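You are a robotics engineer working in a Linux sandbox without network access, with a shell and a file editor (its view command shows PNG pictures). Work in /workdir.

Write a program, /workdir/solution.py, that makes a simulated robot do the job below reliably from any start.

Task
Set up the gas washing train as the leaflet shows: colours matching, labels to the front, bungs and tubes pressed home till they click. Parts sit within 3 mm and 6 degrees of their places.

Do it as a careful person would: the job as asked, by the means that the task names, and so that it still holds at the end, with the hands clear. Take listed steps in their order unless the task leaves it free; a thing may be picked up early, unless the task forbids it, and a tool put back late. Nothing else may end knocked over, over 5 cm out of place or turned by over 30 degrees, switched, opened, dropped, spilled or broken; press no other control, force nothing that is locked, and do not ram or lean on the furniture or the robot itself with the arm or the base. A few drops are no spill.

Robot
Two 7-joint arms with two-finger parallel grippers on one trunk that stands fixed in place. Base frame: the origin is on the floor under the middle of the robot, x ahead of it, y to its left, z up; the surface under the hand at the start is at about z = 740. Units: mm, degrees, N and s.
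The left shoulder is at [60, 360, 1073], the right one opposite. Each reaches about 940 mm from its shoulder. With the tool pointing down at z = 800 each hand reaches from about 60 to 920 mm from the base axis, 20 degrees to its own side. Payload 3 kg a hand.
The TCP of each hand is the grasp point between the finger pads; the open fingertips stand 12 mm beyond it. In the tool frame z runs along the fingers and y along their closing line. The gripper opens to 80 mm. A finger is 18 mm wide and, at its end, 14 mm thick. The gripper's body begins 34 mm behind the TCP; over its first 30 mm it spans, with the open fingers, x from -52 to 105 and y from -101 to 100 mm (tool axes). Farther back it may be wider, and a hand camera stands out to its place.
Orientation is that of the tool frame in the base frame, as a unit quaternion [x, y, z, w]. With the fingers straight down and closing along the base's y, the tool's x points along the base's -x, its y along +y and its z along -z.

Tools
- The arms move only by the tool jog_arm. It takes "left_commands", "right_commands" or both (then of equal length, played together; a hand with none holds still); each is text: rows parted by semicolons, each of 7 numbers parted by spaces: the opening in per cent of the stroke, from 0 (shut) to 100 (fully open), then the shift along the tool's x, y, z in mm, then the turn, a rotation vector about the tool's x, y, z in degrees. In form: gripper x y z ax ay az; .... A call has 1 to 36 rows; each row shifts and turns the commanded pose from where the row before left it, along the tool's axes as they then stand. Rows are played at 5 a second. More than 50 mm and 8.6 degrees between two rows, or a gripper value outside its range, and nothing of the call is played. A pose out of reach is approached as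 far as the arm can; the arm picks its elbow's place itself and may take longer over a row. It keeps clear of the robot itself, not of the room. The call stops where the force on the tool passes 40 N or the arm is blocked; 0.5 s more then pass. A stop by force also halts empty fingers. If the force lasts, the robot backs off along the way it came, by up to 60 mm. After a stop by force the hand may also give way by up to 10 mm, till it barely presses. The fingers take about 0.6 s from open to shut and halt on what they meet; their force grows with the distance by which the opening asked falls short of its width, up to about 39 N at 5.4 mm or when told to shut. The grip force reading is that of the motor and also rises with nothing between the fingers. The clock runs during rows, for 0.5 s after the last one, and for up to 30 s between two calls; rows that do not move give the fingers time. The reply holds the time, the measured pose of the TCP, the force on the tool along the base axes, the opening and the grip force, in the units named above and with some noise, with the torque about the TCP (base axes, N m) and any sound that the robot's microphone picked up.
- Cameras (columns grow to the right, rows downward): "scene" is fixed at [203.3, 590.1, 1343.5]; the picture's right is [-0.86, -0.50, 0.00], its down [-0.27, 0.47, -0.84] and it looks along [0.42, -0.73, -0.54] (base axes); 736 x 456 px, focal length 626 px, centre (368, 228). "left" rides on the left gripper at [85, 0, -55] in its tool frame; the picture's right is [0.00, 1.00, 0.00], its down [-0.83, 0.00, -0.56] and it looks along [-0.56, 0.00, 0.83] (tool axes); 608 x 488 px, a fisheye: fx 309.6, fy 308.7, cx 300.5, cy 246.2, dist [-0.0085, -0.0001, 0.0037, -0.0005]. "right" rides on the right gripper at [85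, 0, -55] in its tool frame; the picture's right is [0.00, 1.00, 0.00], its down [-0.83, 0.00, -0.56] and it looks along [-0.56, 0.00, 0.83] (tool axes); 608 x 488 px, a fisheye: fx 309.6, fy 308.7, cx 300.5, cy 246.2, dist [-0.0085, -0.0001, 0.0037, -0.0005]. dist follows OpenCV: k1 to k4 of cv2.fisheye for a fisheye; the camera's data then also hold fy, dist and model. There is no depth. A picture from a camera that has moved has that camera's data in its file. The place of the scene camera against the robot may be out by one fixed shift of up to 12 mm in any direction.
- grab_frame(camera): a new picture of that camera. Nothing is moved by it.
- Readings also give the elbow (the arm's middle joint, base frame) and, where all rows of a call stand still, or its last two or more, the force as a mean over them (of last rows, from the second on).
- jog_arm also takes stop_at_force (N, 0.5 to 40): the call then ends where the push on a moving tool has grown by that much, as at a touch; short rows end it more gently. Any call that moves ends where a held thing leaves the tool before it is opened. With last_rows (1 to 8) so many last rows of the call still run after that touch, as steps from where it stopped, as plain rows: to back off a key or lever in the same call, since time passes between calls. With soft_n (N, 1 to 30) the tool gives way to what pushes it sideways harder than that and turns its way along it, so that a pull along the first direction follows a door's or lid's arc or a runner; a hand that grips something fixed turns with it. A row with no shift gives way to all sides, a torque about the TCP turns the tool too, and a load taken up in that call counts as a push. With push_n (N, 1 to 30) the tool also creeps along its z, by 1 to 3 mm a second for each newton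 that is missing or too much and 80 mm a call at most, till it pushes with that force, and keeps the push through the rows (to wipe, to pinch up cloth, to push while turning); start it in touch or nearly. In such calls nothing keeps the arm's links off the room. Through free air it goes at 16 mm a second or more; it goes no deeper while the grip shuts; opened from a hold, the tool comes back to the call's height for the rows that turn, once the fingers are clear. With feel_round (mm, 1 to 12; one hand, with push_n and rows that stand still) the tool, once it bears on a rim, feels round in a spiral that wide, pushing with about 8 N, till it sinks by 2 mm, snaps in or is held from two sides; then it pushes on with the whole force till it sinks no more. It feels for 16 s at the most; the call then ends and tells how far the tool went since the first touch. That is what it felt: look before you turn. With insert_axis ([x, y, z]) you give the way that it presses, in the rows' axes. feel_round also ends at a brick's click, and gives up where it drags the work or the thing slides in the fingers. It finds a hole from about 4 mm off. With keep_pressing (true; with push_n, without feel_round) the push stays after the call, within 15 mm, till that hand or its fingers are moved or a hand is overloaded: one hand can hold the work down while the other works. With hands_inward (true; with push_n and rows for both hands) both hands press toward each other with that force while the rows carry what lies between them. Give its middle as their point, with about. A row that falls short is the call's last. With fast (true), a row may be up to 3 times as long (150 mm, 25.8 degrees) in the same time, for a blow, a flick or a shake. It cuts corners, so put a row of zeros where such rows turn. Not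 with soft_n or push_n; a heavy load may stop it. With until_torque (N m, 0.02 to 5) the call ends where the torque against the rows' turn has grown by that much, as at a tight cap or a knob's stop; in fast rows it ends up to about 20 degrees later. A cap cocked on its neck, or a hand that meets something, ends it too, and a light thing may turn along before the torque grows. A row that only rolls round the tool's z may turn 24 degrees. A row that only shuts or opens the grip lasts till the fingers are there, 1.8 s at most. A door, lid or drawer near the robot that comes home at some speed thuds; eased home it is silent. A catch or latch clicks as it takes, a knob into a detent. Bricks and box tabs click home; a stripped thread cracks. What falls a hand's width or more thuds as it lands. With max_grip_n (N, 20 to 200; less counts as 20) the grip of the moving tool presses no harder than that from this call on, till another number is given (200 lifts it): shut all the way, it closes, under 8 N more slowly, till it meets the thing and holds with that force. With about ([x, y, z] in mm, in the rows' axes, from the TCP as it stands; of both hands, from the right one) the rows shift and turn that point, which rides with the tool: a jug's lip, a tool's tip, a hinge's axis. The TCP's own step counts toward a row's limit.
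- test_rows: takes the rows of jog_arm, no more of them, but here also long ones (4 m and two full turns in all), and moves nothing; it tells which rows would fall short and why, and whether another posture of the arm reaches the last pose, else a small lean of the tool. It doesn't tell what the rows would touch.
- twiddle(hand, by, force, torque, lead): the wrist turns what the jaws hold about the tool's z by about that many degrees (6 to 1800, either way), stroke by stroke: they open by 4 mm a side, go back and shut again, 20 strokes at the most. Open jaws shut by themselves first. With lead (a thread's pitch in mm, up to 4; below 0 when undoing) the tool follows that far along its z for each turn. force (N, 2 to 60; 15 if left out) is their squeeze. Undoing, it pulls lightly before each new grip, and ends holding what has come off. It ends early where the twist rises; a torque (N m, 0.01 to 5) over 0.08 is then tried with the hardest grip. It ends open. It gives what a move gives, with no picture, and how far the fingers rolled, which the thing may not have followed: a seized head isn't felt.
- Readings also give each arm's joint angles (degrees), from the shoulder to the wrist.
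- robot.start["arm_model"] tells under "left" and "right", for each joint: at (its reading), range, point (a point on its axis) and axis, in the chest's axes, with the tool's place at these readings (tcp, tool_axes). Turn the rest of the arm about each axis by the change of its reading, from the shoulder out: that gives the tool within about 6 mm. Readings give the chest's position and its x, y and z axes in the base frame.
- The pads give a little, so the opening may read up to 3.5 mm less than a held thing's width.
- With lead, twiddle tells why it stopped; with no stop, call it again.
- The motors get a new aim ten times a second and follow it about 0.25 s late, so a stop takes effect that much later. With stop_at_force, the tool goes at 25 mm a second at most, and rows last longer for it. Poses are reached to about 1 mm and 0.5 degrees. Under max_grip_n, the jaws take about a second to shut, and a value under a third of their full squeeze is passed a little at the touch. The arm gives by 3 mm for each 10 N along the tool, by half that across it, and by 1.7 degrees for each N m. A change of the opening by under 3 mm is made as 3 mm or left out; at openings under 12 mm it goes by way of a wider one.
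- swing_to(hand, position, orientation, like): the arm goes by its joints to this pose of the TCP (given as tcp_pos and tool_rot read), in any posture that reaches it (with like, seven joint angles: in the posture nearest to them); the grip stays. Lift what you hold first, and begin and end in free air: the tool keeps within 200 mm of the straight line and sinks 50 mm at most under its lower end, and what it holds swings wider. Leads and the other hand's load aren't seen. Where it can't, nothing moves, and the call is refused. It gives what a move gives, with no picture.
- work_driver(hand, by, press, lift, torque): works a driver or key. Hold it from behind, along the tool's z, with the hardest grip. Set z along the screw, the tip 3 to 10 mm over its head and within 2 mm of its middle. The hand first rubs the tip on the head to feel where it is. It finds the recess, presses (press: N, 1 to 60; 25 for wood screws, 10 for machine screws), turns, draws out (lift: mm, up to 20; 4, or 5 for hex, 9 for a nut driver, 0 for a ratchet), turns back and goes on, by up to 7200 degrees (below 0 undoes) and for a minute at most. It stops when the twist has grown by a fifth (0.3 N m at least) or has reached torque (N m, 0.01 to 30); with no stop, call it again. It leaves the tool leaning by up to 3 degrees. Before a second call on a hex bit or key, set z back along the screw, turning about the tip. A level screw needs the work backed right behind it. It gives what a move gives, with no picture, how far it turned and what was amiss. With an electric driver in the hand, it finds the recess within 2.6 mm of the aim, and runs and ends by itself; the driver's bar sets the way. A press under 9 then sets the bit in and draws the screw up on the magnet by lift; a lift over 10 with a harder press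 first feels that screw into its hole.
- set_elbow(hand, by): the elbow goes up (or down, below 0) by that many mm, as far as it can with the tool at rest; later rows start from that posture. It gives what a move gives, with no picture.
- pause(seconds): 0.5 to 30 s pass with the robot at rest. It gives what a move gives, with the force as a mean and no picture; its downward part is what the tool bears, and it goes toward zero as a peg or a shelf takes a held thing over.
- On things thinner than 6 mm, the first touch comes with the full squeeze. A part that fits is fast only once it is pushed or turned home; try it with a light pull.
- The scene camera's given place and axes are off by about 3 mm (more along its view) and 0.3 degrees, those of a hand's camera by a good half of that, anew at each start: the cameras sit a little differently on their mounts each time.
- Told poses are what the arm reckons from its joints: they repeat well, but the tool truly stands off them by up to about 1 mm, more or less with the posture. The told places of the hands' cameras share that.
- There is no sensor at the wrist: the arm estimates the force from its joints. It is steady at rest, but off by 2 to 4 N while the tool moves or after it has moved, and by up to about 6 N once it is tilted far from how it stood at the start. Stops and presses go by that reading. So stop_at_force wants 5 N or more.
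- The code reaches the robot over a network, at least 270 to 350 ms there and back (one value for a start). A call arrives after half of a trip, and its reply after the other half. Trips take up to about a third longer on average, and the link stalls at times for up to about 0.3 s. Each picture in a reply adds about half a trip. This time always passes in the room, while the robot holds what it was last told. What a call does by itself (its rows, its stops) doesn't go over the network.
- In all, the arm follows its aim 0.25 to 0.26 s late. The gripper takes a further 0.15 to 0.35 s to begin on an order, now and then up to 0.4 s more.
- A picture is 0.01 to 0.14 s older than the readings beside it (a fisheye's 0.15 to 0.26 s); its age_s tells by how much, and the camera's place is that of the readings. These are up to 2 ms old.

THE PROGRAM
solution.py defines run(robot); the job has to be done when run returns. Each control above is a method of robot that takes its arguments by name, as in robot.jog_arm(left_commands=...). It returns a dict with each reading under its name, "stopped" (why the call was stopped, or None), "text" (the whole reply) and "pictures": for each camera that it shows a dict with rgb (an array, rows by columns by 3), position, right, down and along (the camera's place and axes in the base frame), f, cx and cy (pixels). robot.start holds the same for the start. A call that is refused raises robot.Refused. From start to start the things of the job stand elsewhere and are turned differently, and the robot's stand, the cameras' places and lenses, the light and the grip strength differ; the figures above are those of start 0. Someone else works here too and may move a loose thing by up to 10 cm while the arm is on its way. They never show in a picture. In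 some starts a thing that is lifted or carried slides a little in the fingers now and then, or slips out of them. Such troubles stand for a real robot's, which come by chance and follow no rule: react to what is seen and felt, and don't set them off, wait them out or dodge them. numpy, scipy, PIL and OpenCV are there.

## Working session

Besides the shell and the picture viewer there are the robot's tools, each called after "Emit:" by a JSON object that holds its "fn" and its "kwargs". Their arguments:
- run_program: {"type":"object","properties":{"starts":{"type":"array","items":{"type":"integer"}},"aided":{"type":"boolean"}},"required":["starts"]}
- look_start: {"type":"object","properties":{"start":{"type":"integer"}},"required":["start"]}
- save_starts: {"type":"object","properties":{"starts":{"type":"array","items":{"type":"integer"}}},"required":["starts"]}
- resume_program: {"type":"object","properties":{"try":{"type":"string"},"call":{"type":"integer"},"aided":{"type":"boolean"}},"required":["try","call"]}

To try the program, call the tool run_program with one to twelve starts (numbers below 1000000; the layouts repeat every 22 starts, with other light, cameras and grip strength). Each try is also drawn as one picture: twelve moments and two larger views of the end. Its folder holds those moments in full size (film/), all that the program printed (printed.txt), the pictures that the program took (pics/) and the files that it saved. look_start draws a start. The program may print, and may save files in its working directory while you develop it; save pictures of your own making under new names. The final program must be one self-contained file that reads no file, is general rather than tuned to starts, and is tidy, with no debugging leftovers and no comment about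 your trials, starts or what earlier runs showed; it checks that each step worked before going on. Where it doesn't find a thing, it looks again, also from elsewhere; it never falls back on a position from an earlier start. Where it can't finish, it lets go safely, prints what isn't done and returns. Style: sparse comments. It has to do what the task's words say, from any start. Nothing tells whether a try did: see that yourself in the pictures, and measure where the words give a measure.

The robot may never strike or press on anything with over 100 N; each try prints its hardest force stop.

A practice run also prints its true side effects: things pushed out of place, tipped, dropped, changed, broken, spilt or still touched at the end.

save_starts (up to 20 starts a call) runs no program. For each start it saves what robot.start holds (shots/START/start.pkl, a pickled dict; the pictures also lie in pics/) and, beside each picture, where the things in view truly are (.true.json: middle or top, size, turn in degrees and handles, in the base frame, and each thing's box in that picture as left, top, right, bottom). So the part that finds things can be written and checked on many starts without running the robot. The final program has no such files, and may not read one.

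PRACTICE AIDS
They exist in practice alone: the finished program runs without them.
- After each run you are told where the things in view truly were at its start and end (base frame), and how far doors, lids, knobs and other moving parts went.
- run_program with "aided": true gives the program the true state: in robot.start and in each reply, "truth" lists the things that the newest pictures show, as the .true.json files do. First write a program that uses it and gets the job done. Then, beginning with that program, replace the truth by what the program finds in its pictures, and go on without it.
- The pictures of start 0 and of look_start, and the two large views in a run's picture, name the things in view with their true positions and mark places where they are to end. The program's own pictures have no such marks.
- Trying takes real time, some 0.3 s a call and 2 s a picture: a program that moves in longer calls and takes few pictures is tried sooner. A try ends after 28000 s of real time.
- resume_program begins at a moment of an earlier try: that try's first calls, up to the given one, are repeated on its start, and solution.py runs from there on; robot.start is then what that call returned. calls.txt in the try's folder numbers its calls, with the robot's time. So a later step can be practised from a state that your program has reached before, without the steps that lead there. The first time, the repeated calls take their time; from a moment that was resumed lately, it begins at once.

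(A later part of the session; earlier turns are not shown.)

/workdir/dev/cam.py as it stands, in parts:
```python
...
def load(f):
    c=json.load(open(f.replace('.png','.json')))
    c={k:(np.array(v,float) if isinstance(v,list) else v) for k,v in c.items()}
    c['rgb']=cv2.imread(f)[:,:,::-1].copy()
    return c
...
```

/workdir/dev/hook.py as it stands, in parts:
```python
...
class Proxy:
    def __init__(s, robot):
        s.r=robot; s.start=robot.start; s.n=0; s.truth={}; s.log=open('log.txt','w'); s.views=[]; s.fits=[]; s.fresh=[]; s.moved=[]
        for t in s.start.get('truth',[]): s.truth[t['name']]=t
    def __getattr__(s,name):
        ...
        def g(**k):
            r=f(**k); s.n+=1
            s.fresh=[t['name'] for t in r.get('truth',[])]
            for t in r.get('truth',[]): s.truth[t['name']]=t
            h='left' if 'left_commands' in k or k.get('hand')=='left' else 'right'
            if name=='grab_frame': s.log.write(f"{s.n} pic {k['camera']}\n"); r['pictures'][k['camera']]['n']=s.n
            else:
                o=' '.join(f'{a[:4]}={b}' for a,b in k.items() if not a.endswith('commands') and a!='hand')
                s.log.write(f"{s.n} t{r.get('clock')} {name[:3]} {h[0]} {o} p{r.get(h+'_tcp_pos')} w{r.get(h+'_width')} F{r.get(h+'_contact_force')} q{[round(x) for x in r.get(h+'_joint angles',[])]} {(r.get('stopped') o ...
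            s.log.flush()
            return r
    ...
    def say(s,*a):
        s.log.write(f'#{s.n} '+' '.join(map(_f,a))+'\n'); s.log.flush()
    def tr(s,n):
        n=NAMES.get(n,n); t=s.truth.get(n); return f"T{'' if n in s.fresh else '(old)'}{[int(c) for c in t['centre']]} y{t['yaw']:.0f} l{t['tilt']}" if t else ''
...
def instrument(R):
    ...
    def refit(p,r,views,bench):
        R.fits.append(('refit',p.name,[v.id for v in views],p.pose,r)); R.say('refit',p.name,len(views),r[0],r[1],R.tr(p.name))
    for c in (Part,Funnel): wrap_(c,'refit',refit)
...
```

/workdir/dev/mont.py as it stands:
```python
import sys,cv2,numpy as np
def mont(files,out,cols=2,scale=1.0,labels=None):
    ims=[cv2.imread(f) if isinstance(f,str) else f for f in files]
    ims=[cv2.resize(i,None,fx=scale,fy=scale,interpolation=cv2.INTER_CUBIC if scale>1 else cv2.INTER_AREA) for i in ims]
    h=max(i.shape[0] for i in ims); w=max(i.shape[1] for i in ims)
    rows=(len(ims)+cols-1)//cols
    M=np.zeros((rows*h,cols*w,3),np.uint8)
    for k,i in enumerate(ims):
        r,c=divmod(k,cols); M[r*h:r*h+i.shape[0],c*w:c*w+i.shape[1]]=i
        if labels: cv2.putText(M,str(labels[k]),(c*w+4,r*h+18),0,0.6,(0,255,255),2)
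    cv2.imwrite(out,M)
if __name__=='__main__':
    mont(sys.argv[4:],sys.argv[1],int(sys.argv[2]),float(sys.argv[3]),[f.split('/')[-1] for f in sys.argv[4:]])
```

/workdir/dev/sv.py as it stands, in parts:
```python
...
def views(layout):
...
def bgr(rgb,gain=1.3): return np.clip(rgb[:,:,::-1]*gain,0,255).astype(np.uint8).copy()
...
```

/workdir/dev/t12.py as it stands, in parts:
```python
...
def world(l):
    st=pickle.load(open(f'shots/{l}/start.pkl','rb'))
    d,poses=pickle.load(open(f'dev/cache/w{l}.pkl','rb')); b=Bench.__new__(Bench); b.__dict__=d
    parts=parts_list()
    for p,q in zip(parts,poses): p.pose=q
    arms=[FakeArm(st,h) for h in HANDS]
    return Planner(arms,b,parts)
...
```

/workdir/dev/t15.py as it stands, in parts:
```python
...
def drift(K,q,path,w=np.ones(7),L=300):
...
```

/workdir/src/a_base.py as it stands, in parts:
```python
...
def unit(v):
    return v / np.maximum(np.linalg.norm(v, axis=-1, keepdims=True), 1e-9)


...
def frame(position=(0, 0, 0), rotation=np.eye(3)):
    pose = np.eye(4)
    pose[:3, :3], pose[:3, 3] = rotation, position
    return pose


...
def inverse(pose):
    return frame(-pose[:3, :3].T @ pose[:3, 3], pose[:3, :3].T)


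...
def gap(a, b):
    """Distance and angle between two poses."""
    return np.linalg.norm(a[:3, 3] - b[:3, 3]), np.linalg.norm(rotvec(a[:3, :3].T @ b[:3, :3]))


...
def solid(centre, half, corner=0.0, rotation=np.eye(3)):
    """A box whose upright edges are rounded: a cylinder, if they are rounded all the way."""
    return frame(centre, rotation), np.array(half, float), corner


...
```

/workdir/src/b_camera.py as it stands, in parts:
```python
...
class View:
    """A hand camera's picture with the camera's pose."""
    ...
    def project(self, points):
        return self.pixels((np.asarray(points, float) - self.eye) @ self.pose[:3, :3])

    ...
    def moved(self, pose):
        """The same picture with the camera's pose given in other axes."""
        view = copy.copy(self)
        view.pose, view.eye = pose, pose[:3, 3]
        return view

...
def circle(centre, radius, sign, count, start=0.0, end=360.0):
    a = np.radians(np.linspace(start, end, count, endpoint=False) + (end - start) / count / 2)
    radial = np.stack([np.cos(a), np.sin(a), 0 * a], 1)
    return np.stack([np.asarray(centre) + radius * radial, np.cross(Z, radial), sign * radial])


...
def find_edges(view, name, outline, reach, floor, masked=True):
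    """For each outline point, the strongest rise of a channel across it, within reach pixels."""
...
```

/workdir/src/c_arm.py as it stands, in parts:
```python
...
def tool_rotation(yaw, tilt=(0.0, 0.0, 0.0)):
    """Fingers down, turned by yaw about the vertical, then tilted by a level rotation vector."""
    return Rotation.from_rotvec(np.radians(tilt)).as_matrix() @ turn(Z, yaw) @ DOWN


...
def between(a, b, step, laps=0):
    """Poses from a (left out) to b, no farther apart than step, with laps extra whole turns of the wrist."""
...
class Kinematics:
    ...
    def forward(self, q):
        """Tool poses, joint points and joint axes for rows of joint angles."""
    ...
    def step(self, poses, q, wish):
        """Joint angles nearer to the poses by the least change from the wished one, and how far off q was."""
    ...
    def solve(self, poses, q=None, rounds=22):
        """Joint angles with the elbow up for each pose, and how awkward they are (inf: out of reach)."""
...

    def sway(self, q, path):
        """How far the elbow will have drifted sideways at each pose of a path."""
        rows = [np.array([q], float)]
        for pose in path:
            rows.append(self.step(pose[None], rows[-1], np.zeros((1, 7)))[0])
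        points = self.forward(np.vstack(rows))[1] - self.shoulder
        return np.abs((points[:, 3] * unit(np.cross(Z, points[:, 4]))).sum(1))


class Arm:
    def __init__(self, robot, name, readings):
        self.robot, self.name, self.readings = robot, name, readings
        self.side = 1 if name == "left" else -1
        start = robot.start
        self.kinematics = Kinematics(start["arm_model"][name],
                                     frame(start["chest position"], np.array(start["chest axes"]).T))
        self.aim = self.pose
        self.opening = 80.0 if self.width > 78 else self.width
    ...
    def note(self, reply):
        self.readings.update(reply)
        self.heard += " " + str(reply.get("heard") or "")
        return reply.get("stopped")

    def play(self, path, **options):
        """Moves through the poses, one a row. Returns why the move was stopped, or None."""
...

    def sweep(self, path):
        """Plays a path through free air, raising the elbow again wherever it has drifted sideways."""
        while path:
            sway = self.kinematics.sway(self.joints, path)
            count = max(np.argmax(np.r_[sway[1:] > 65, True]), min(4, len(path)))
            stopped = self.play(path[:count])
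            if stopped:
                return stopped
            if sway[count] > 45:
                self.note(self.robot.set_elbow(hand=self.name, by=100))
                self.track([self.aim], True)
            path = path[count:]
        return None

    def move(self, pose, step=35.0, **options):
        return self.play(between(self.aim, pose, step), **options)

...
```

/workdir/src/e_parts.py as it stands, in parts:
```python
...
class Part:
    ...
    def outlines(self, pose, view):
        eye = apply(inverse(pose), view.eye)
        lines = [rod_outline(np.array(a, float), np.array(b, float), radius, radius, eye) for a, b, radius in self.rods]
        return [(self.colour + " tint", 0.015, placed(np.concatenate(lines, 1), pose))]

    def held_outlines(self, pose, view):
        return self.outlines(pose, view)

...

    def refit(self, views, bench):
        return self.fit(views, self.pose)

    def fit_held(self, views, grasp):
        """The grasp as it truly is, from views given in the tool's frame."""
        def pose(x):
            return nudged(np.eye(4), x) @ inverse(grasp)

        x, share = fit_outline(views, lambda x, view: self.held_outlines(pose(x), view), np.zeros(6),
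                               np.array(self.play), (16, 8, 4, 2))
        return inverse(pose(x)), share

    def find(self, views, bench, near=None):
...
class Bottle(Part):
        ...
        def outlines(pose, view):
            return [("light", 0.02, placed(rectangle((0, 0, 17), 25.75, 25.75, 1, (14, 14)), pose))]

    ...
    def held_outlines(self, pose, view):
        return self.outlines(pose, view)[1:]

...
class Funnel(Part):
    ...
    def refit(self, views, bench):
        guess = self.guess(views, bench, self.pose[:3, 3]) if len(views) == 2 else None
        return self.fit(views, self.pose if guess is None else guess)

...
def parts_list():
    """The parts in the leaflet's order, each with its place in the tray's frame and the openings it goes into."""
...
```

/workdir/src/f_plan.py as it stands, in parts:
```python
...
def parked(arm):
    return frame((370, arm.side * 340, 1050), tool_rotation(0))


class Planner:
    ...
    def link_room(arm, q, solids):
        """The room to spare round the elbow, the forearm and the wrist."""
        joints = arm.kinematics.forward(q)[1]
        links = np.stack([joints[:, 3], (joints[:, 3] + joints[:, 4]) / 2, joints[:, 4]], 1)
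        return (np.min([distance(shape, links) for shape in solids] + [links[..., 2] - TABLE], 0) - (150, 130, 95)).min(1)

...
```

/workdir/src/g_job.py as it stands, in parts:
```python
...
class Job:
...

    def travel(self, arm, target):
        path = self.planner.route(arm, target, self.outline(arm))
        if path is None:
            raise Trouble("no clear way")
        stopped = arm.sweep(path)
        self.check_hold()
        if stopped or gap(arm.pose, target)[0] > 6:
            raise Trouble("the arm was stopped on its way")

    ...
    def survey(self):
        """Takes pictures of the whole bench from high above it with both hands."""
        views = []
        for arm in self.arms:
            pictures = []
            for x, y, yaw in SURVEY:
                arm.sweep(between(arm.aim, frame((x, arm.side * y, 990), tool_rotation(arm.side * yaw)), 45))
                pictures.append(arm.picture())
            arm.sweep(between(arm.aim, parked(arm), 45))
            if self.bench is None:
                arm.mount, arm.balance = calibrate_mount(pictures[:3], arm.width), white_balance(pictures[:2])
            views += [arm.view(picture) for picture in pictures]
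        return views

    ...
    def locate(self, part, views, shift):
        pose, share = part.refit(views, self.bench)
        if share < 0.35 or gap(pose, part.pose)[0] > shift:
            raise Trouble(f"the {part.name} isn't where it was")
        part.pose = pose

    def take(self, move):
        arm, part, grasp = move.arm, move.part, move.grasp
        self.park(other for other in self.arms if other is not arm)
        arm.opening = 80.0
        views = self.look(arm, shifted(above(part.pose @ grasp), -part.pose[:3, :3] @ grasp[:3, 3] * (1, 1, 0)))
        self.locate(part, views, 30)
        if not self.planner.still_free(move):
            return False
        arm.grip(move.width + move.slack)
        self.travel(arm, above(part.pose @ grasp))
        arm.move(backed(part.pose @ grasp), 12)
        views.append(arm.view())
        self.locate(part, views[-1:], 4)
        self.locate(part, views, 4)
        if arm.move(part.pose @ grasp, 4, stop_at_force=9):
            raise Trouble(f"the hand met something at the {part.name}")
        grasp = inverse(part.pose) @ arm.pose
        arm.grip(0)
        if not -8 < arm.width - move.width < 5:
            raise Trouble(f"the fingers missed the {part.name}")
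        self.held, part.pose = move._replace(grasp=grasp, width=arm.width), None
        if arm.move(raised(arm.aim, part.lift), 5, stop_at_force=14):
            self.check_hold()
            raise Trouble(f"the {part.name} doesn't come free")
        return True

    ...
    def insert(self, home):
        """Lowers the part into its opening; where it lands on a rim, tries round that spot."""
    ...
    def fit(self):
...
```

```bash
cd /workdir && grep '^#' runs/015_start21/log.txt | cut -c1-170 | head -34;  grep -B3 -A3 'TROUBLE the arm' runs/015_start21/log.txt | cut -c1-230
cat > dev/rp.py <<'E'
import sys,pickle,glob; sys.path.insert(0,'/workdir/dev')
from sv import *
class Run:
    def __init__(s,name):
        s.dir=glob.glob(f'/workdir/runs/{name}*')[0]; s.V,s.fits=pickle.load(open(s.dir+'/rec.pkl','rb')); s.parts={p.name:p for p in parts_list()}
    def view(s,i,tool=False):
        d=s.V[i]; pic=dict(d['pic']); pic['rgb']=cv2.imread(f"{s.dir}/pics/{pic['n']:03d}_{d['hand']}.png")[:,:,::-1]
        v=View(pic,d['pose'],d['opening'],d['balance'],d['hand']); v.n=pic['n']; v.mount=d['mount']; v.truth=d['truth']
        return v.moved(d['mount']) if tool else v
    def of(s,kind,name=''): return [f for f in s.fits if f[0]==kind and name in f[1]]
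def over(v,lines,half=110,k=2,gain=1.3,centre=None,reach=2):
    pts=np.concatenate([l[2][0] for l in lines]); px=v.project(pts)
    c=(px.min(0)+px.max(0))/2 if centre is None else np.array(centre)
    im=cv2.warpAffine(bgr(v.rgb*(0.6+0.4*v.free[...,None]),gain),np.array([[k,0,half*k-k*c[0]],[0,k,half*k-k*c[1]]],float),(int(2*half*k),)*2,flags=cv2.INTER_CUBIC)
    for name,floor,o in lines:
        at,nrm,good,seen=find_edges(v,name,o,reach,floor); p0=v.project(o[0]); ok=good&(np.abs(((p0-at)*nrm).sum(1))<0.9)
        for p,g,sn in zip(p0,ok,seen): cv2.circle(im,tuple(((p-c+half)*k*16).astype(int)),16,(0,255,0) if g else (255,0,255) if sn else (90,90,90),-1,cv2.LINE_AA,4)
    return im
E
python3 - <<'E'
import sys; sys.path.insert(0,'/workdir/dev')
from rp import *
R=Run('015'); ims=[]
for f in R.of('refit','funnel')[:2]+R.of('refit','bottle')[:2]:
    for i in f[2]:
        v=R.view(i); ims.append(over(v,R.parts[f[1]].outlines(f[4][0],v),half=150,k=1.4))
mont(ims,'view/m.png',cols=4)
E
```

```text
#42 === MOVE thistle funnel right aside 7.69 tool [715.8 -327.5 757.7 y-168.5 l173.4] to [571.6 -330.0 756.9 y0.0 l175.0] cpu23
#46 refit thistle funnel 2 [775.8 -315.5 751.6 y-168.5 l86.4] 0.66 T[777, -315, 749] y-61 l85
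#50 refit thistle funnel 1 [785.9 -313.6 744.0 y-169.2 l102.3] 0.80 T[777, -315, 749] y-61 l85
#50 !!! TROUBLE the thistle funnel isn't where it was
#94 === MOVE thistle funnel right aside 7.93 tool [715.5 -327.8 757.1 y-168.6 l175.0] to [571.6 -330.0 756.9 y0.0 l175.0] cpu38
#98 refit thistle funnel 2 [776.3 -315.3 749.6 y-168.7 l85.9] 0.68 T[777, -315, 749] y-61 l85
#102 refit thistle funnel 1 [784.5 -314.0 744.9 y-169.3 l99.5] 0.79 T[777, -315, 749] y-61 l85
#102 !!! TROUBLE the thistle funnel isn't where it was
#152 === MOVE thistle funnel right aside 8.63 tool [715.6 -327.6 755.9 y-168.5 l175.2] to [571.6 -330.0 756.9 y0.0 l175.0] cpu52
#156 refit thistle funnel 2 [776.0 -315.5 749.4 y-168.6 l86.0] 0.70 T[777, -315, 749] y-61 l85
#160 refit thistle funnel 1 [786.6 -313.7 744.5 y-169.0 l115.2] 0.78 T[777, -315, 749] y-61 l85
#160 !!! TROUBLE the thistle funnel isn't where it was
#210 === MOVE thistle funnel right aside 8.56 tool [715.9 -327.4 756.1 y-168.5 l174.6] to [571.6 -330.0 756.9 y0.0 l175.0] cpu67
#214 refit thistle funnel 2 [775.5 -315.5 750.5 y-168.6 l86.3] 0.66 T[777, -315, 749] y-61 l85
#218 refit thistle funnel 1 [781.1 -314.6 747.2 y-169.2 l100.5] 0.74 T[777, -315, 749] y-61 l85
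#218 !!! TROUBLE the thistle funnel isn't where it was
#269 === MOVE red bottle right fit 0.00 tool [559.9 52.9 797.0 y35.2 l180.0] to [634.0 149.7 803.0 y-179.8 l180.0] cpu79
#273 refit red bottle 2 [560.3 55.9 740.0 y125.5 l0.0] 0.03 T[546, 123, 782] y120 l0
#273 !!! TROUBLE the red bottle isn't where it was
#321 === MOVE red bottle right fit 0.00 tool [545.6 121.9 797.0 y29.9 l180.0] to [634.0 149.7 803.0 y-179.8 l180.0] cpu90
#326 refit red bottle 2 [547.8 121.9 740.0 y120.1 l0.0] 0.74 T[546, 123, 782] y120 l0
#330 refit red bottle 1 [547.7 122.0 740.0 y120.1 l0.0] 0.60 T[546, 123, 782] y120 l0
#330 refit red bottle 3 [547.7 122.0 740.0 y120.0 l0.0] 0.70 T[546, 123, 782] y120 l0
#338 held red bottle 2 [-0.7, -0.3, 0.2, 0.0, -0.1, -0.1] tip [-0.9, -0.3, 0.2] 1.00
#338 home red bottle [635.9 149.5 746.0 y-89.8 l0.0] vs tray [1.9, -0.2]
#340 held red bottle 1 [-0.1, 0.0, 0.1, 0.0, 0.1, 0.0] tip [0.1, -0.0, 0.1] 0.97
#343 lower 0.60 False
#343 press True []
#345 === MOVE blue bottle left fit 3.24 tool [721.6 352.8 797.0 y-80.4 l180.0] to [634.3 59.7 803.0 y-179.8 l180.0] cpu93
#350 !!! TROUBLE the arm was stopped on its way
#354 !!! TROUBLE no clear way
#354 Traceback (most recent call last):
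348 t669.6 jog r  p[396.1, -290.9, 1032.1] w60.8 F[0.4, -1.0, -1.1] q[26, -36, -15, 158, -10, 58, 19]  
349 t670.8 set r by=100 p[396.3, -290.9, 1032.3] w60.8 F[0.2, -1.2, -0.9] q[26, -36, -14, 158, -10, 58, 19]  
350 t672.8 jog r  p[389.8, -302.9, 1035.7] w60.8 F[1.1, -1.3, -0.2] q[22, -37, -12, 158, -8, 59, 17] stopped in row 2 (right hand): the arm was blocked; the commanded pose is now the measured one 
#350 !!! TROUBLE the arm was stopped on its way
351 t674.3 jog l  p[370.4, 339.9, 1050.3] w80.0 F[-0.3, 0.5, 0.6] q[-10, -44, 14, 160, 11, 64, -6]  
352 t678.2 jog l stop=14 p[370.3, 339.6, 1124.9] w80.0 F[-0.5, 1.1, -1.1] q[-11, -47, 12, 151, 9, 76, -5]  
353 t679.7 jog l  p[369.3, 339.9, 1050.5] w80.0 F[0.2, -0.1, 0.0] q[-10, -44, 13, 160, 10, 64, -5]  [ WARN:0@0.490] global loadsave.cpp:275 findDecoder imread_('/workdir/runs/015_start21/pics/044_right.png'): can't open/read file: check file path/integrity
Traceback (most recent call last):
  File "<stdin>", line 6, in <module>
  File "/workdir/dev/rp.py", line 7, in view
    d=s.V[i]; pic=dict(d['pic']); pic['rgb']=cv2.imread(f"{s.dir}/pics/{pic['n']:03d}_{d['hand']}.png")[:,:,::-1]
                                             ~~~~~~~~~~~~~~~~~~~~~~~~~~~~~~~~~~~~~~~~~~~~~~~~~~~~~~~~~~^^^^^^^^^^
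TypeError: 'NoneType' object is not subscriptable
```

View /workdir/view/m.png

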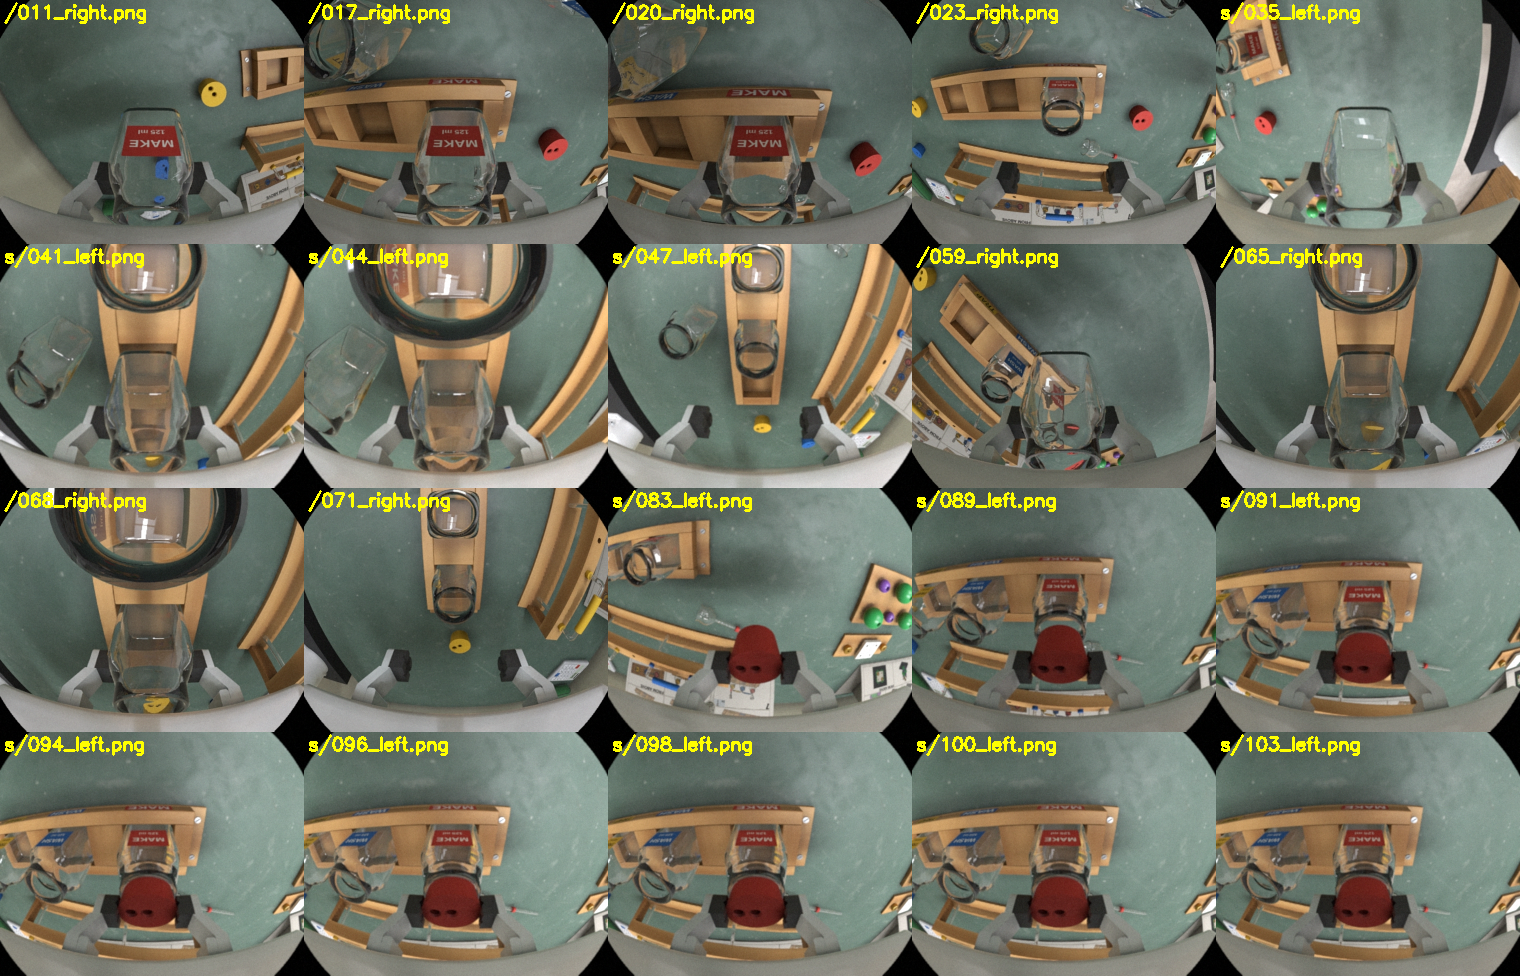

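```bash
cd /workdir && sed -n '344,351p' runs/015_start21/calls.txt | cut -c1-220; ls runs/015_start21/pics/*.png | sed -n '15,22p' | xargs -n1 basename | tr '\n' ' '; grep -n pic runs/015_start21/log.txt | sed -n '12,19p' | tr '\n' ' '; python3 - <<'E'
import sys; sys.path.insert(0,'/workdir/dev')
from t12 import *
P=world(21); K=P.arms[1].kinematics; print(P.bench.wall)
for q in ([22,-37,-12,158,-8,59,17],[26,-36,-15,158,-10,58,19],[17,-32,3,153,2,59,-11]): print(K.forward(np.array([q],float))[1][0,3:5].round())
for x,y,z in ((370,340,1050),(420,360,1080),(450,360,1100),(470,360,1130),(470,400,1100)): print(x,y,z,K.solve([frame((x,-y,z),tool_rotation(0))])[0].round())
E
```

```text
344 659.3 s jog_arm
345 661.8 s jog_arm
346 666.3 s jog_arm
347 667.9 s set_elbow
348 669.6 s jog_arm
349 670.8 s set_elbow
350 672.8 s jog_arm
351 674.3 s jog_arm
040_right.png 042_right.png 045_right.png 056_right.png 058_right.png 063_right.png 072_left.png 075_left.png 32:32 pic right 34:34 pic right 36:36 pic right 45:44 pic right 47:46 pic right 52:50 pic right 61:57 pic left 63:59 pic left -543.0
[[ -50. -423. 1374.]
 [ 308. -327. 1244.]]
[[ -40. -432. 1376.]
 [ 312. -324. 1238.]]
[[ -35. -384. 1385.]
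 [ 317. -263. 1258.]]
370 340 1050 [[  4. -43.  -0. 161.   0.  63.   4.]]
420 360 1080 [[ -0. -34.  -0. 150.   0.  64.  -0.]]
450 360 1100 [[ -0. -29.  -0. 143.   0.  66.  -0.]]
470 360 1130 [[ -0. -26.  -0. 137.   0.  70.  -0.]]
470 400 1100 [[ -6. -25.  -0. 140.   0.  65.  -6.]]
```

```bash
cd /workdir && python3 - <<'E'
p='src/c_arm.py'; s=open(p).read()
a=s.index('    def sway(self'); b=s.index('class Arm:')
s=s[:a]+'''    def drift(self, q, path):
        """The joint angles along a path as the arm picks them itself, and how far they swing the elbow sideways."""
        rows = [np.array([q], float)]
        for pose in path:
            rows.append(self.step(pose[None], rows[-1], np.zeros((1, 7)))[0])
        points = self.forward(np.vstack(rows))[1] - self.shoulder
        return np.vstack(rows), np.abs((points[:, 3] * unit(np.cross(Z, points[:, 4]))).sum(1))


'''+s[b:]
a=s.index('    def sweep(self'); b=s.index('    def move(self')
s=s[:a]+'''    def sweep(self, path, room):
        """Plays a path through free air, raising the elbow again where it drifts aside or runs out of room."""
        while path:
            q, sway = self.kinematics.drift(self.joints, path)
            astray = (sway > 70) | ((sway > 12) & (room(q) < 0))
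            count = min(max(np.argmax(np.r_[astray[1:], True]), 3), len(path))
            stopped = self.play(path[:count])
            if stopped:
                return stopped
            path = path[count:]
            if path or astray[count] or sway[count] > 45:
                self.raise_elbow()
        return None

    def raise_elbow(self):
        q, cost = self.kinematics.solve([self.aim], [self.joints])
        if np.isfinite(cost[0]):
            with contextlib.suppress(self.robot.Refused):
                self.note(self.robot.swing_to(hand=self.name, position=self.aim[:3, 3].tolist(), like=q[0].tolist(),
                                              orientation=Rotation.from_matrix(self.aim[:3, :3]).as_quat().tolist()))

'''+s[b:]
open(p,'w').write(s)
p='src/f_plan.py'; s=open(p).read()
s=s.replace("frame((370, arm.side * 340, 1050), tool_rotation(0))","frame((440, arm.side * 350, 1100), tool_rotation(0))")
open(p,'w').write(s)
p='src/g_job.py'; s=open(p).read()
s=s.replace('''        stopped = arm.sweep(path)
''','''        stopped = self.sweep(arm, path)
''')
s=s.replace('''    def travel(self''','''    def sweep(self, arm, path):
        solids = self.planner.solids(arm) if self.planner else [solid((600, -740, 1000), (900, 200, 900))]
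        return arm.sweep(path, lambda q: Planner.link_room(arm, q, solids))

    def travel(self''')
s=s.replace("arm.sweep(between(","self.sweep(arm, between(")
s=s.replace('''        self.locate(part, views[-1:], 4)
        self.locate(part, views, 4)
''','''        self.locate(part, views, 5)
''')
s=s.replace('''        if share < 0.35 or gap(pose, part.pose)[0] > shift:''','''        if min(share, 1.5 * part.shown(views[-1], pose)) < 0.35 or gap(pose, part.pose)[0] > shift:''')
open(p,'w').write(s)
p='src/e_parts.py'; s=open(p).read()
s=s.replace('''    def refit(self, views, bench):
        return self.fit(views, self.pose)
''','''    def refit(self, views, bench):
        return self.fit(views, self.pose)

    def shown(self, view, pose):
        """The share of the part's outline in view that lies on or near an edge."""
        hits, count = 0, 0
        for name, floor, outline in self.outlines(pose, view):
            at, normal, good, seen = find_edges(view, name, outline, 4, floor)
            hits += (good & (np.linalg.norm(at - view.project(outline[0]), axis=1) < 2.5)).sum()
            count += seen.sum()
        return hits / count if count > 8 else 1.0
''')
open(p,'w').write(s)
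p='dev/hook.py'; s=open(p).read()
s=s.replace("s.r=robot; s.start","s.r=robot; s.Refused=robot.Refused; s.k=0; s.start")
s=s.replace("r['pictures'][k['camera']]['n']=s.n","r['pictures'][k['camera']]['n']=s.n; r['pictures'][k['camera']]['k']=s.k; s.k+=1")
s=s.replace("not a.endswith('commands') and a!='hand'","not a.endswith('commands') and a not in ('hand','position','orientation','like')")
s=s.replace("r[0],r[1],R.tr(p.name))","r[0],r[1],float(p.shown(views[-1],r[0])),R.tr(p.name))")
s=s.replace("            r=f(**k); s.n+=1\n","            try: r=f(**k)\n            except s.Refused as e: s.say('REFUSED',name,e); raise\n            s.n+=1\n")
open(p,'w').write(s)
p='dev/rp.py'; s=open(p).read()
s=s.replace("s.parts={","s.pics=sorted((f for f in glob.glob(s.dir+'/pics/*.png') if '/000_' not in f),key=lambda f:int(f.split('/')[-1].split('_')[0])); s.parts={")
s=s.replace('''f"{s.dir}/pics/{pic['n']:03d}_{d['hand']}.png"''',"s.pics[pic['k']]")
open(p,'w').write(s)
E
./build dev/hook.py
```

```text
1593 solution.py
```

Emit:
{"fn": "run_program", "kwargs": {"starts": [21], "aided": true}}

```text
start 21: the program ran to its end; ended at 754 s after 430 calls; force stops 0; side effects: gas link blue is still touched; picture: runs/016_start21/film.png
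truly, at the start (base frame, mm): generator bottle middle [561.0, 53.0, 782.0], turned 127.0 degrees; wash bottle middle [723.0, 353.0, 782.0], turned 10.0 degrees; trap bottle middle [577.0, 379.0, 782.0], turned 169.0 degrees; red bung middle [708.0, 280.0, 753.0], turned -79.0 degrees; blue bung middle [787.0, -226.0, 753.0], turned 25.0 degrees; yellow bung middle [620.0, -138.0, 753.0], turned 173.0 degrees; blue link tube middle [794.0, 142.0, 805.0], turned -90.0 degrees; yellow link tube middle [794.0, -27.0, 805.0], turned -90.0 degrees; thistle funnel middle [777.0, -315.0, 749.0], turned -61.0 degrees; drying tube middle [794.0, 222.0, 848.0], turned -90.0 degrees; tubing rack middle [794.0, 77.0, 783.0], turned -90.0 degrees; sodium ball middle [649.0, 500.0, 763.0], turned -90.0 degrees
truly, at the end (base frame, mm): generator bottle middle [634.0, 151.0, 788.0], turned -90.0 degrees; wash bottle middle [636.0, 60.0, 789.0], turned -90.0 degrees; trap bottle middle [635.0, -30.0, 788.0], turned -90.0 degrees; red bung middle [634.0, 151.0, 829.0], turned -94.0 degrees; blue bung middle [637.0, 60.0, 830.0], turned -93.0 degrees; yellow bung middle [635.0, -30.0, 828.0], turned -86.0 degrees; blue link tube middle [637.0, 94.0, 859.0], turned -90.0 degrees; yellow link tube middle [795.0, -27.0, 805.0], turned -91.0 degrees; thistle funnel middle [508.0, -331.0, 750.0], turned 107.0 degrees; drying tube middle [798.0, 222.0, 848.0], turned -90.0 degrees; tubing rack middle [796.0, 77.0, 783.0], turned -91.0 degrees; leaflet middle [994.0, 75.0, 873.0], turned -92.0 degrees; sodium ball middle [649.0, 500.0, 763.0], turned -90.0 degrees; chloride ball middle [711.0, 500.0, 772.0], turned -90.0 degrees
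The red bung didn't click.
The blue bung didn't click.
The yellow bung didn't click.
the blue link tube doesn't go in: looking again.
 run
    Job(robot).work()
    ~~~~~~~~~~~~~~~^^
  File "solution.py", line 1513, in work
    self.carry_out(move)
    ~~~~~~~~~~~~~~^^^^^^
  File "solution.py", line 1583, in carry_out
    return co(j,m)
  File "solution.py", line 1491, in carry_out
    self.recover(move.arm)
    ~~~~~~~~~~~~^^^^^^^^^^
  File "solution.py", line 1495, in recover
    raise Trouble("held")
<run_path>.Trouble: held
```

```bash
cd /workdir && grep '^#' runs/016_start21/log.txt | grep -v -E 'refit.* [2] |Traceback' | cut -c1-150 | sed -e 's/tool .* cpu/cpu/' | head -75; grep -B1 swi runs/016_start21/log.txt | head -5 | cut -c1-150
```

```text
#36 === MOVE thistle funnel right aside 8.13 cpu20
#44 refit thistle funnel 3 [776.4 -315.6 750.1 y-168.6 l86.6] 0.56 0.93 T[777, -315, 749] y-61 l85
#55 held thistle funnel 1 [-7.7, -3.1, -21.9, -0.1, 17.2, -1.5] tip [-0.9, 0.6, 19.4] 0.33
#57 lower 20.37 True
#59 === MOVE red bottle right fit 0.00 cpu24
#68 refit red bottle 3 [562.3 52.8 740.0 y126.9 l0.0] 0.70 0.71 T[561, 53, 782] y127 l0
#76 held red bottle 2 [-0.8, -0.5, -0.2, -0.1, 0.0, -0.1] tip [-0.8, -0.4, -0.2] 1.00
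#76 home red bottle [636.0 149.6 746.0 y-89.8 l0.0] vs tray [1.8, -0.4]
#78 held red bottle 1 [0.0, 0.0, 0.0, -0.0, 0.0, -0.1] tip [0.0, 0.0, 0.0] 1.00
#81 lower -0.02 True
#81 press True []
#83 === MOVE blue bottle left fit 3.24 cpu26
#96 refit blue bottle 3 [721.7 352.4 740.0 y10.2 l0.0] 0.64 0.76 T[723, 353, 782] y10 l0
#104 held blue bottle 2 [-0.6, 0.2, 0.5, 0.1, -0.2, 0.0] tip [-0.9, 0.1, 0.5] 1.00
#104 home blue bottle [634.6 60.3 746.0 y-89.8 l0.0] vs tray [0.1, 0.3]
#106 held blue bottle 1 [-0.1, 0.0, 0.1, -0.2, 0.1, -0.2] tip [0.0, 0.2, 0.1] 1.00
#109 lower -0.15 False
#109 press True []
#111 === MOVE yellow bottle left fit 3.24 cpu29
#115 === MOVE yellow bottle left aside 4.24 cpu32
#123 refit yellow bottle 3 [575.8 378.5 740.0 y168.9 l0.0] 0.54 0.87 T[577, 379, 782] y169 l0
#131 held yellow bottle 1 [0.0, 0.0, -0.0, 0.0, 0.0, 0.0] tip [0.0, 0.0, -0.0] 0.00
#133 lower 0.30 True
#135 === MOVE yellow bottle right fit 3.24 cpu34
#144 refit yellow bottle 3 [470.7 -109.9 740.0 y-150.3 l0.0] 0.67 0.76 T[470, -110, 782] y-150 l0
#152 held yellow bottle 2 [-0.4, -1.1, 0.4, 0.1, 0.1, 0.2] tip [-0.3, -1.2, 0.4] 1.00
#152 home yellow bottle [636.0 -29.7 746.0 y-89.8 l0.0] vs tray [1.1, 0.3]
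#154 held yellow bottle 1 [-0.1, 0.1, 0.2, -0.0, 0.3, -0.3] tip [0.2, 0.1, 0.2] 1.00
#156 lower 13.71 True
#158 lower 15.01 True
#160 lower 16.61 True
#162 lower 15.61 True
#164 lower 15.71 True
#166 lower 13.31 True
#168 lower -0.19 False
#168 press True []
#170 === MOVE red bung left fit 1.47 cpu36
#179 refit red bung 3 [706.7 280.1 766.0 y-84.1 l0.0] 0.73 0.92 T[708, 280, 753] y-79 l0
#186 held red bung 2 [-3.3, -0.4, 2.7, 0.1, -3.8, -8.6] tip [-3.4, -0.4, 2.7] 0.58
#186 home red bung [634.7 150.8 844.0 y-89.8 l0.0] vs tray [0.5, 0.8]
#188 held red bung 1 [0.1, 0.1, -0.1, -0.0, 0.1, 0.8] tip [0.1, 0.0, -0.1] 0.66
#190 lower 8.05 True
#192 lower 7.75 True
#194 lower 8.05 True
#196 lower 8.25 True
#198 lower 8.25 True
#200 lower 8.55 True
#202 lower 8.05 True
#204 lower -0.05 False
#220 press False []
#222 === MOVE blue bung right fit 1.47 cpu39
#231 refit blue bung 3 [787.7 -226.2 766.0 y19.2 l0.0] 0.85 1.00 T[787, -226, 753] y25 l0
#238 held blue bung 2 [-1.7, -1.1, 2.8, -1.0, -4.4, -8.1] tip [-1.7, -1.1, 2.8] 0.68
#238 home blue bung [635.3 59.8 844.0 y-89.8 l0.0] vs tray [0.7, -0.1]
#240 held blue bung 1 [0.8, 0.0, -0.7, -0.1, 0.7, 3.0] tip [0.8, -0.0, -0.7] 0.86
#242 lower 3.62 True
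#244 lower 7.32 True
#246 lower 8.32 True
#248 lower 9.42 True
#250 lower 8.72 True
#252 lower 8.82 True
#254 lower 8.12 True
#256 lower 2.22 False
#272 press False []
#274 === MOVE yellow bung right fit 1.69 cpu42
#283 refit yellow bung 3 [620.7 -138.2 766.0 y167.8 l0.0] 0.74 1.00 T[620, -138, 753] y173 l0
#290 held yellow bung 2 [-2.4, 0.8, 2.4, 1.3, -4.0, -5.3] tip [-2.6, 0.7, 2.4] 0.61
#290 home yellow bung [636.2 -30.2 844.0 y-89.8 l0.0] vs tray [1.3, -0.2]
#292 held yellow bung 1 [-0.2, -0.3, -0.5, -1.2, 1.4, 1.5] tip [-0.1, -0.2, -0.4] 0.72
#294 lower 9.01 True
#296 lower 8.31 True
#298 lower 7.91 True
#300 lower 9.41 True
#302 lower 9.41 True
#304 lower 9.61 True
17 t25.8 jog l  p[480.0, 344.6, 1072.8] w80.0 F[0.2, 0.3, 0.0] q[-28, -25, 28, 141, 13, 62, -40]  
18 t27.6 swi l  p[480.2, 345.3, 1072.4] w80.0 F[0.5, -0.4, -0.2] q[-1, -22, 3, 142, 1, 61, -30]  
--
34 t54.7 jog r  p[480.2, -344.8, 1072.8] w80.0 F[0.7, -1.1, -0.4] q[-29, -25, 29, 141, 14, 62, -40]  
35 t56.6 swi r  p[480.1, -345.2, 1073.2] w80.0 F[-0.2, -1.4, 0.6] q[0, -22, 2, 142, 1, 60, -30]  
```

```bash
cd /workdir && awk '$1>=202 && $1<=221 && $1 !~ /#/' runs/016_start21/log.txt | cut -c1-100 | sed -n '1,4p;8,12p;16,20p'; grep -c snap runs/016_start21/log.txt; grep '^#' runs/016_start21/log.txt | sed -n '/#304/,$p' | grep -v lower | cut -c1-170 | head -12; python3 - <<'E'
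import sys; sys.path.insert(0,'/workdir/dev')
from rp import *
R=Run('016'); ims=[]
for f in R.of('refit','bung')[1::2]:
    v=R.view(f[2][-1]); ims.append(over(v,R.parts[f[1]].outlines(f[4][0],v),half=70,k=3))
for f in R.of('held','bung')[0::2]:
    v=R.view(f[2][0],True); ims.append(over(v,R.parts[f[1]].held_outlines(inverse(f[3]),v),half=105,k=2,gain=1.8))
mont(ims,'view/m.png',cols=3)
E
```

```text
202 t387.9 jog l stop=7 p[632.9, 150.0, 856.9] w37.2 F[0.8, 0.7, 0.0] q[16, 29, 4, 111, -1, 44, 13] 
203 t389.2 jog l  p[636.2, 151.1, 860.3] w37.2 F[0.8, 0.8, -0.8] q[16, 29, 4, 110, -1, 44, 13]  
204 t391.9 jog l stop=7 p[636.8, 150.7, 848.8] w37.2 F[0.5, 0.8, 4.3] q[16, 30, 4, 110, -2, 43, 13] 
205 t393.2 jog l  p[636.8, 150.8, 848.6] w37.2 F[0.5, -0.1, 5.6] q[16, 30, 4, 110, -2, 43, 13]  
209 t398.3 jog l  p[636.4, 150.3, 846.5] w37.2 F[-0.7, 1.7, 11.7] q[16, 31, 4, 110, -2, 43, 13]  
210 t399.6 jog l  p[636.6, 150.2, 846.2] w37.2 F[-1.8, 2.3, 15.5] q[16, 31, 4, 110, -2, 43, 13]  
211 t400.8 jog l  p[635.9, 150.5, 843.7] w37.2 F[-1.2, 0.9, 12.5] q[16, 31, 4, 110, -2, 42, 13]  
212 t402.1 jog l  p[636.3, 150.5, 843.4] w37.2 F[-1.8, 1.0, 13.9] q[16, 31, 4, 110, -2, 43, 13]  
213 t403.3 jog l  p[636.1, 150.2, 843.2] w37.2 F[-1.8, 2.2, 15.2] q[16, 31, 4, 110, -2, 42, 13]  
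217 t408.3 jog l  p[636.6, 150.0, 842.8] w37.2 F[-5.2, 3.0, 26.9] q[16, 31, 4, 110, -2, 42, 13]  
218 t409.6 jog l  p[636.8, 150.2, 842.8] w37.2 F[-5.9, 3.3, 29.1] q[16, 31, 4, 110, -2, 42, 13]  
219 t410.8 jog l  p[636.9, 149.9, 842.8] w37.2 F[-5.7, 4.3, 30.9] q[16, 31, 4, 110, -2, 42, 13]  
220 t413.1 jog l  p[634.8, 151.1, 845.4] w37.2 F[2.1, 0.1, -2.9] q[16, 30, 4, 110, -2, 43, 13]  
221 t415.0 jog l  p[635.0, 151.3, 846.5] w45.2 F[1.3, 0.7, -1.0] q[16, 30, 4, 110, -2, 43, 13]  
0
#348 press False []
#350 === MOVE blue link tube left fit 2.12 tool [793.7 141.0 857.9 y90.9 l165.0] to [635.0 99.3 875.9 y90.4 l165.0] cpu44
#355 refit blue link tube 2 [793.8 141.8 856.0 y-90.0 l0.0] 0.70 0.78 T[794, 142, 805] y-90 l0
#359 refit blue link tube 3 [793.8 141.7 856.0 y-90.0 l0.0] 0.62 0.61 T[794, 142, 805] y-90 l0
#366 held blue link tube 2 [-0.0, -0.7, 0.5, -1.3, 0.9, -0.4] tip [1.5, 2.0, 1.4] 0.91
#366 home blue link tube [634.8 100.4 874.0 y-89.6 l0.0] vs tray [0.4, 0.9]
#368 held blue link tube 1 [-2.2, 0.0, -1.0, -0.4, 5.9, -0.2] tip [8.1, 0.9, 5.1] 0.62
#430 !!! TROUBLE the blue link tube doesn't go in
#430 !!! TROUBLE held
#430 Traceback (most recent call last):
```

View /workdir/view/m.png

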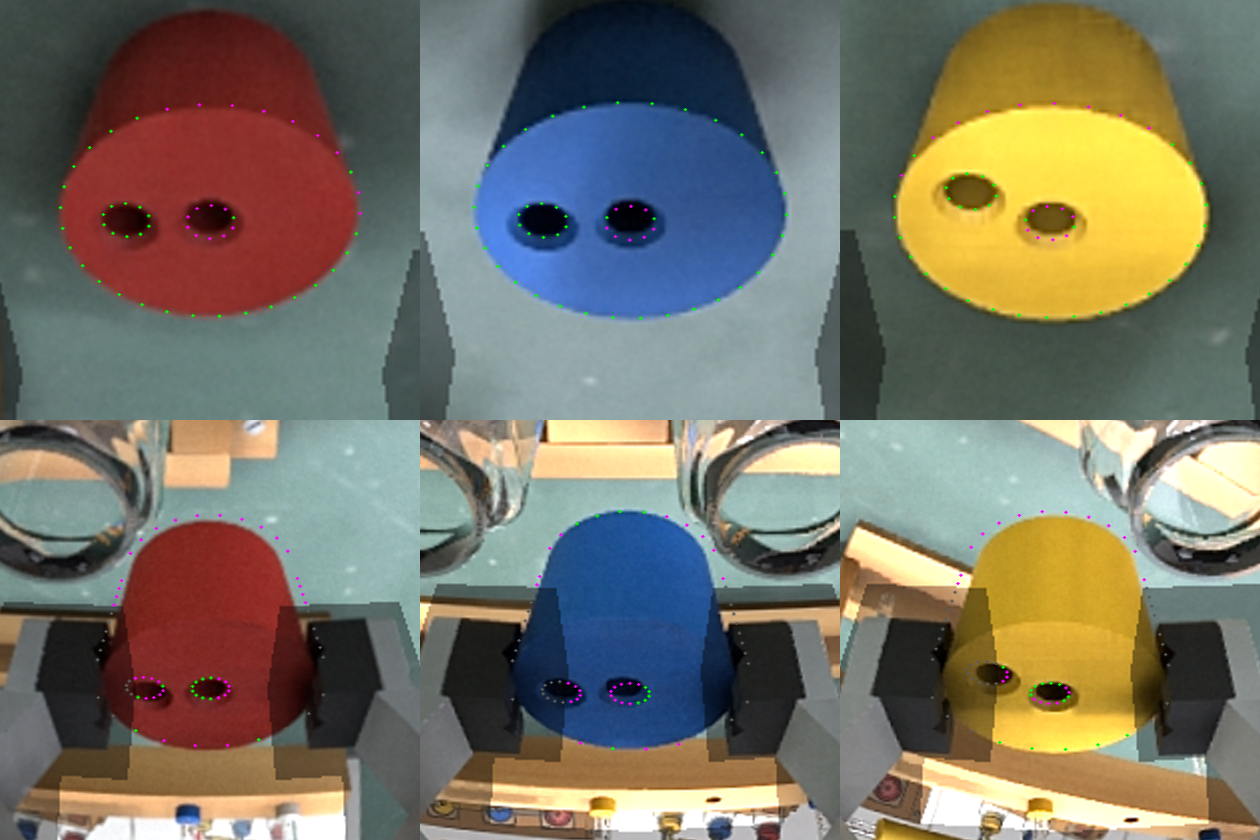

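```bash
cd /workdir && awk '$1>=356 && $1<=373 && $1 !~ /#/ && $2!="pic"' runs/016_start21/log.txt | cut -c1-125 | sed -e 's/ q\[[^]]*\]//'; python3 - <<'E'
import sys; sys.path.insert(0,'/workdir/dev')
from rp import *
R=Run('016'); ims=[]
f=R.of('refit','link')[1]
for i in f[2][1:]:
    v=R.view(i); ims.append(over(v,R.parts[f[1]].outlines(f[4][0],v),half=190,k=1.3,centre=(304,260)))
for f in R.of('held','link'):
    v=R.view(f[2][0],True); ims.append(over(v,R.parts[f[1]].held_outlines(inverse(R.of('held','link')[0][3]),v),half=190,k=1.3,centre=(304,260)))
mont(ims,'view/m.png',cols=2)
E
```

```text
356 t640.9 jog l  p[793.2, 135.1, 929.9] w27.6 F[0.5, 0.4, 0.5]  
357 t642.0 jog l  p[793.5, 134.2, 931.2] w27.6 F[0.4, 0.8, 0.0]  
358 t643.9 jog l  p[793.1, 134.7, 880.8] w27.6 F[-1.1, -0.3, 0.0]  
360 t647.2 jog l stop=9 p[793.2, 141.4, 857.4] w27.6 F[0.3, 0.0, 0.0]  
361 t649.0 jog l  p[792.9, 140.9, 857.3] w10.8 F[0.0, 0.3, -0.1]  
362 t653.7 jog l stop=14 p[793.5, 142.0, 949.7] w10.8 F[-0.9, -0.1, -0.3]  
363 t655.6 jog l  p[672.3, 99.8, 970.9] w10.8 F[1.1, -0.7, 0.4]  
365 t658.2 jog l  p[595.9, 99.0, 972.1] w10.8 F[-0.2, 0.9, 0.2]  
367 t660.5 jog l  p[634.8, 99.8, 967.7] w10.8 F[0.2, 1.0, -0.2]  
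369 t662.5 jog l  p[635.1, 102.5, 959.3] w10.8 F[0.1, 1.4, 0.0]  
370 t665.9 jog l stop=7 p[635.2, 102.6, 931.3] w10.8 F[0.2, 1.2, 0.0] stopped in row 13 (lef
371 t667.3 jog l  p[635.9, 102.1, 935.8] w10.8 F[0.1, 0.1, -0.8]  
372 t668.9 jog l stop=7 p[636.5, 102.1, 931.4] w10.8 F[1.2, 0.9, 1.2] stopped in row 4 (left
373 t670.1 jog l  p[635.3, 103.1, 936.0] w10.8 F[1.2, 0.8, 0.0]  
```

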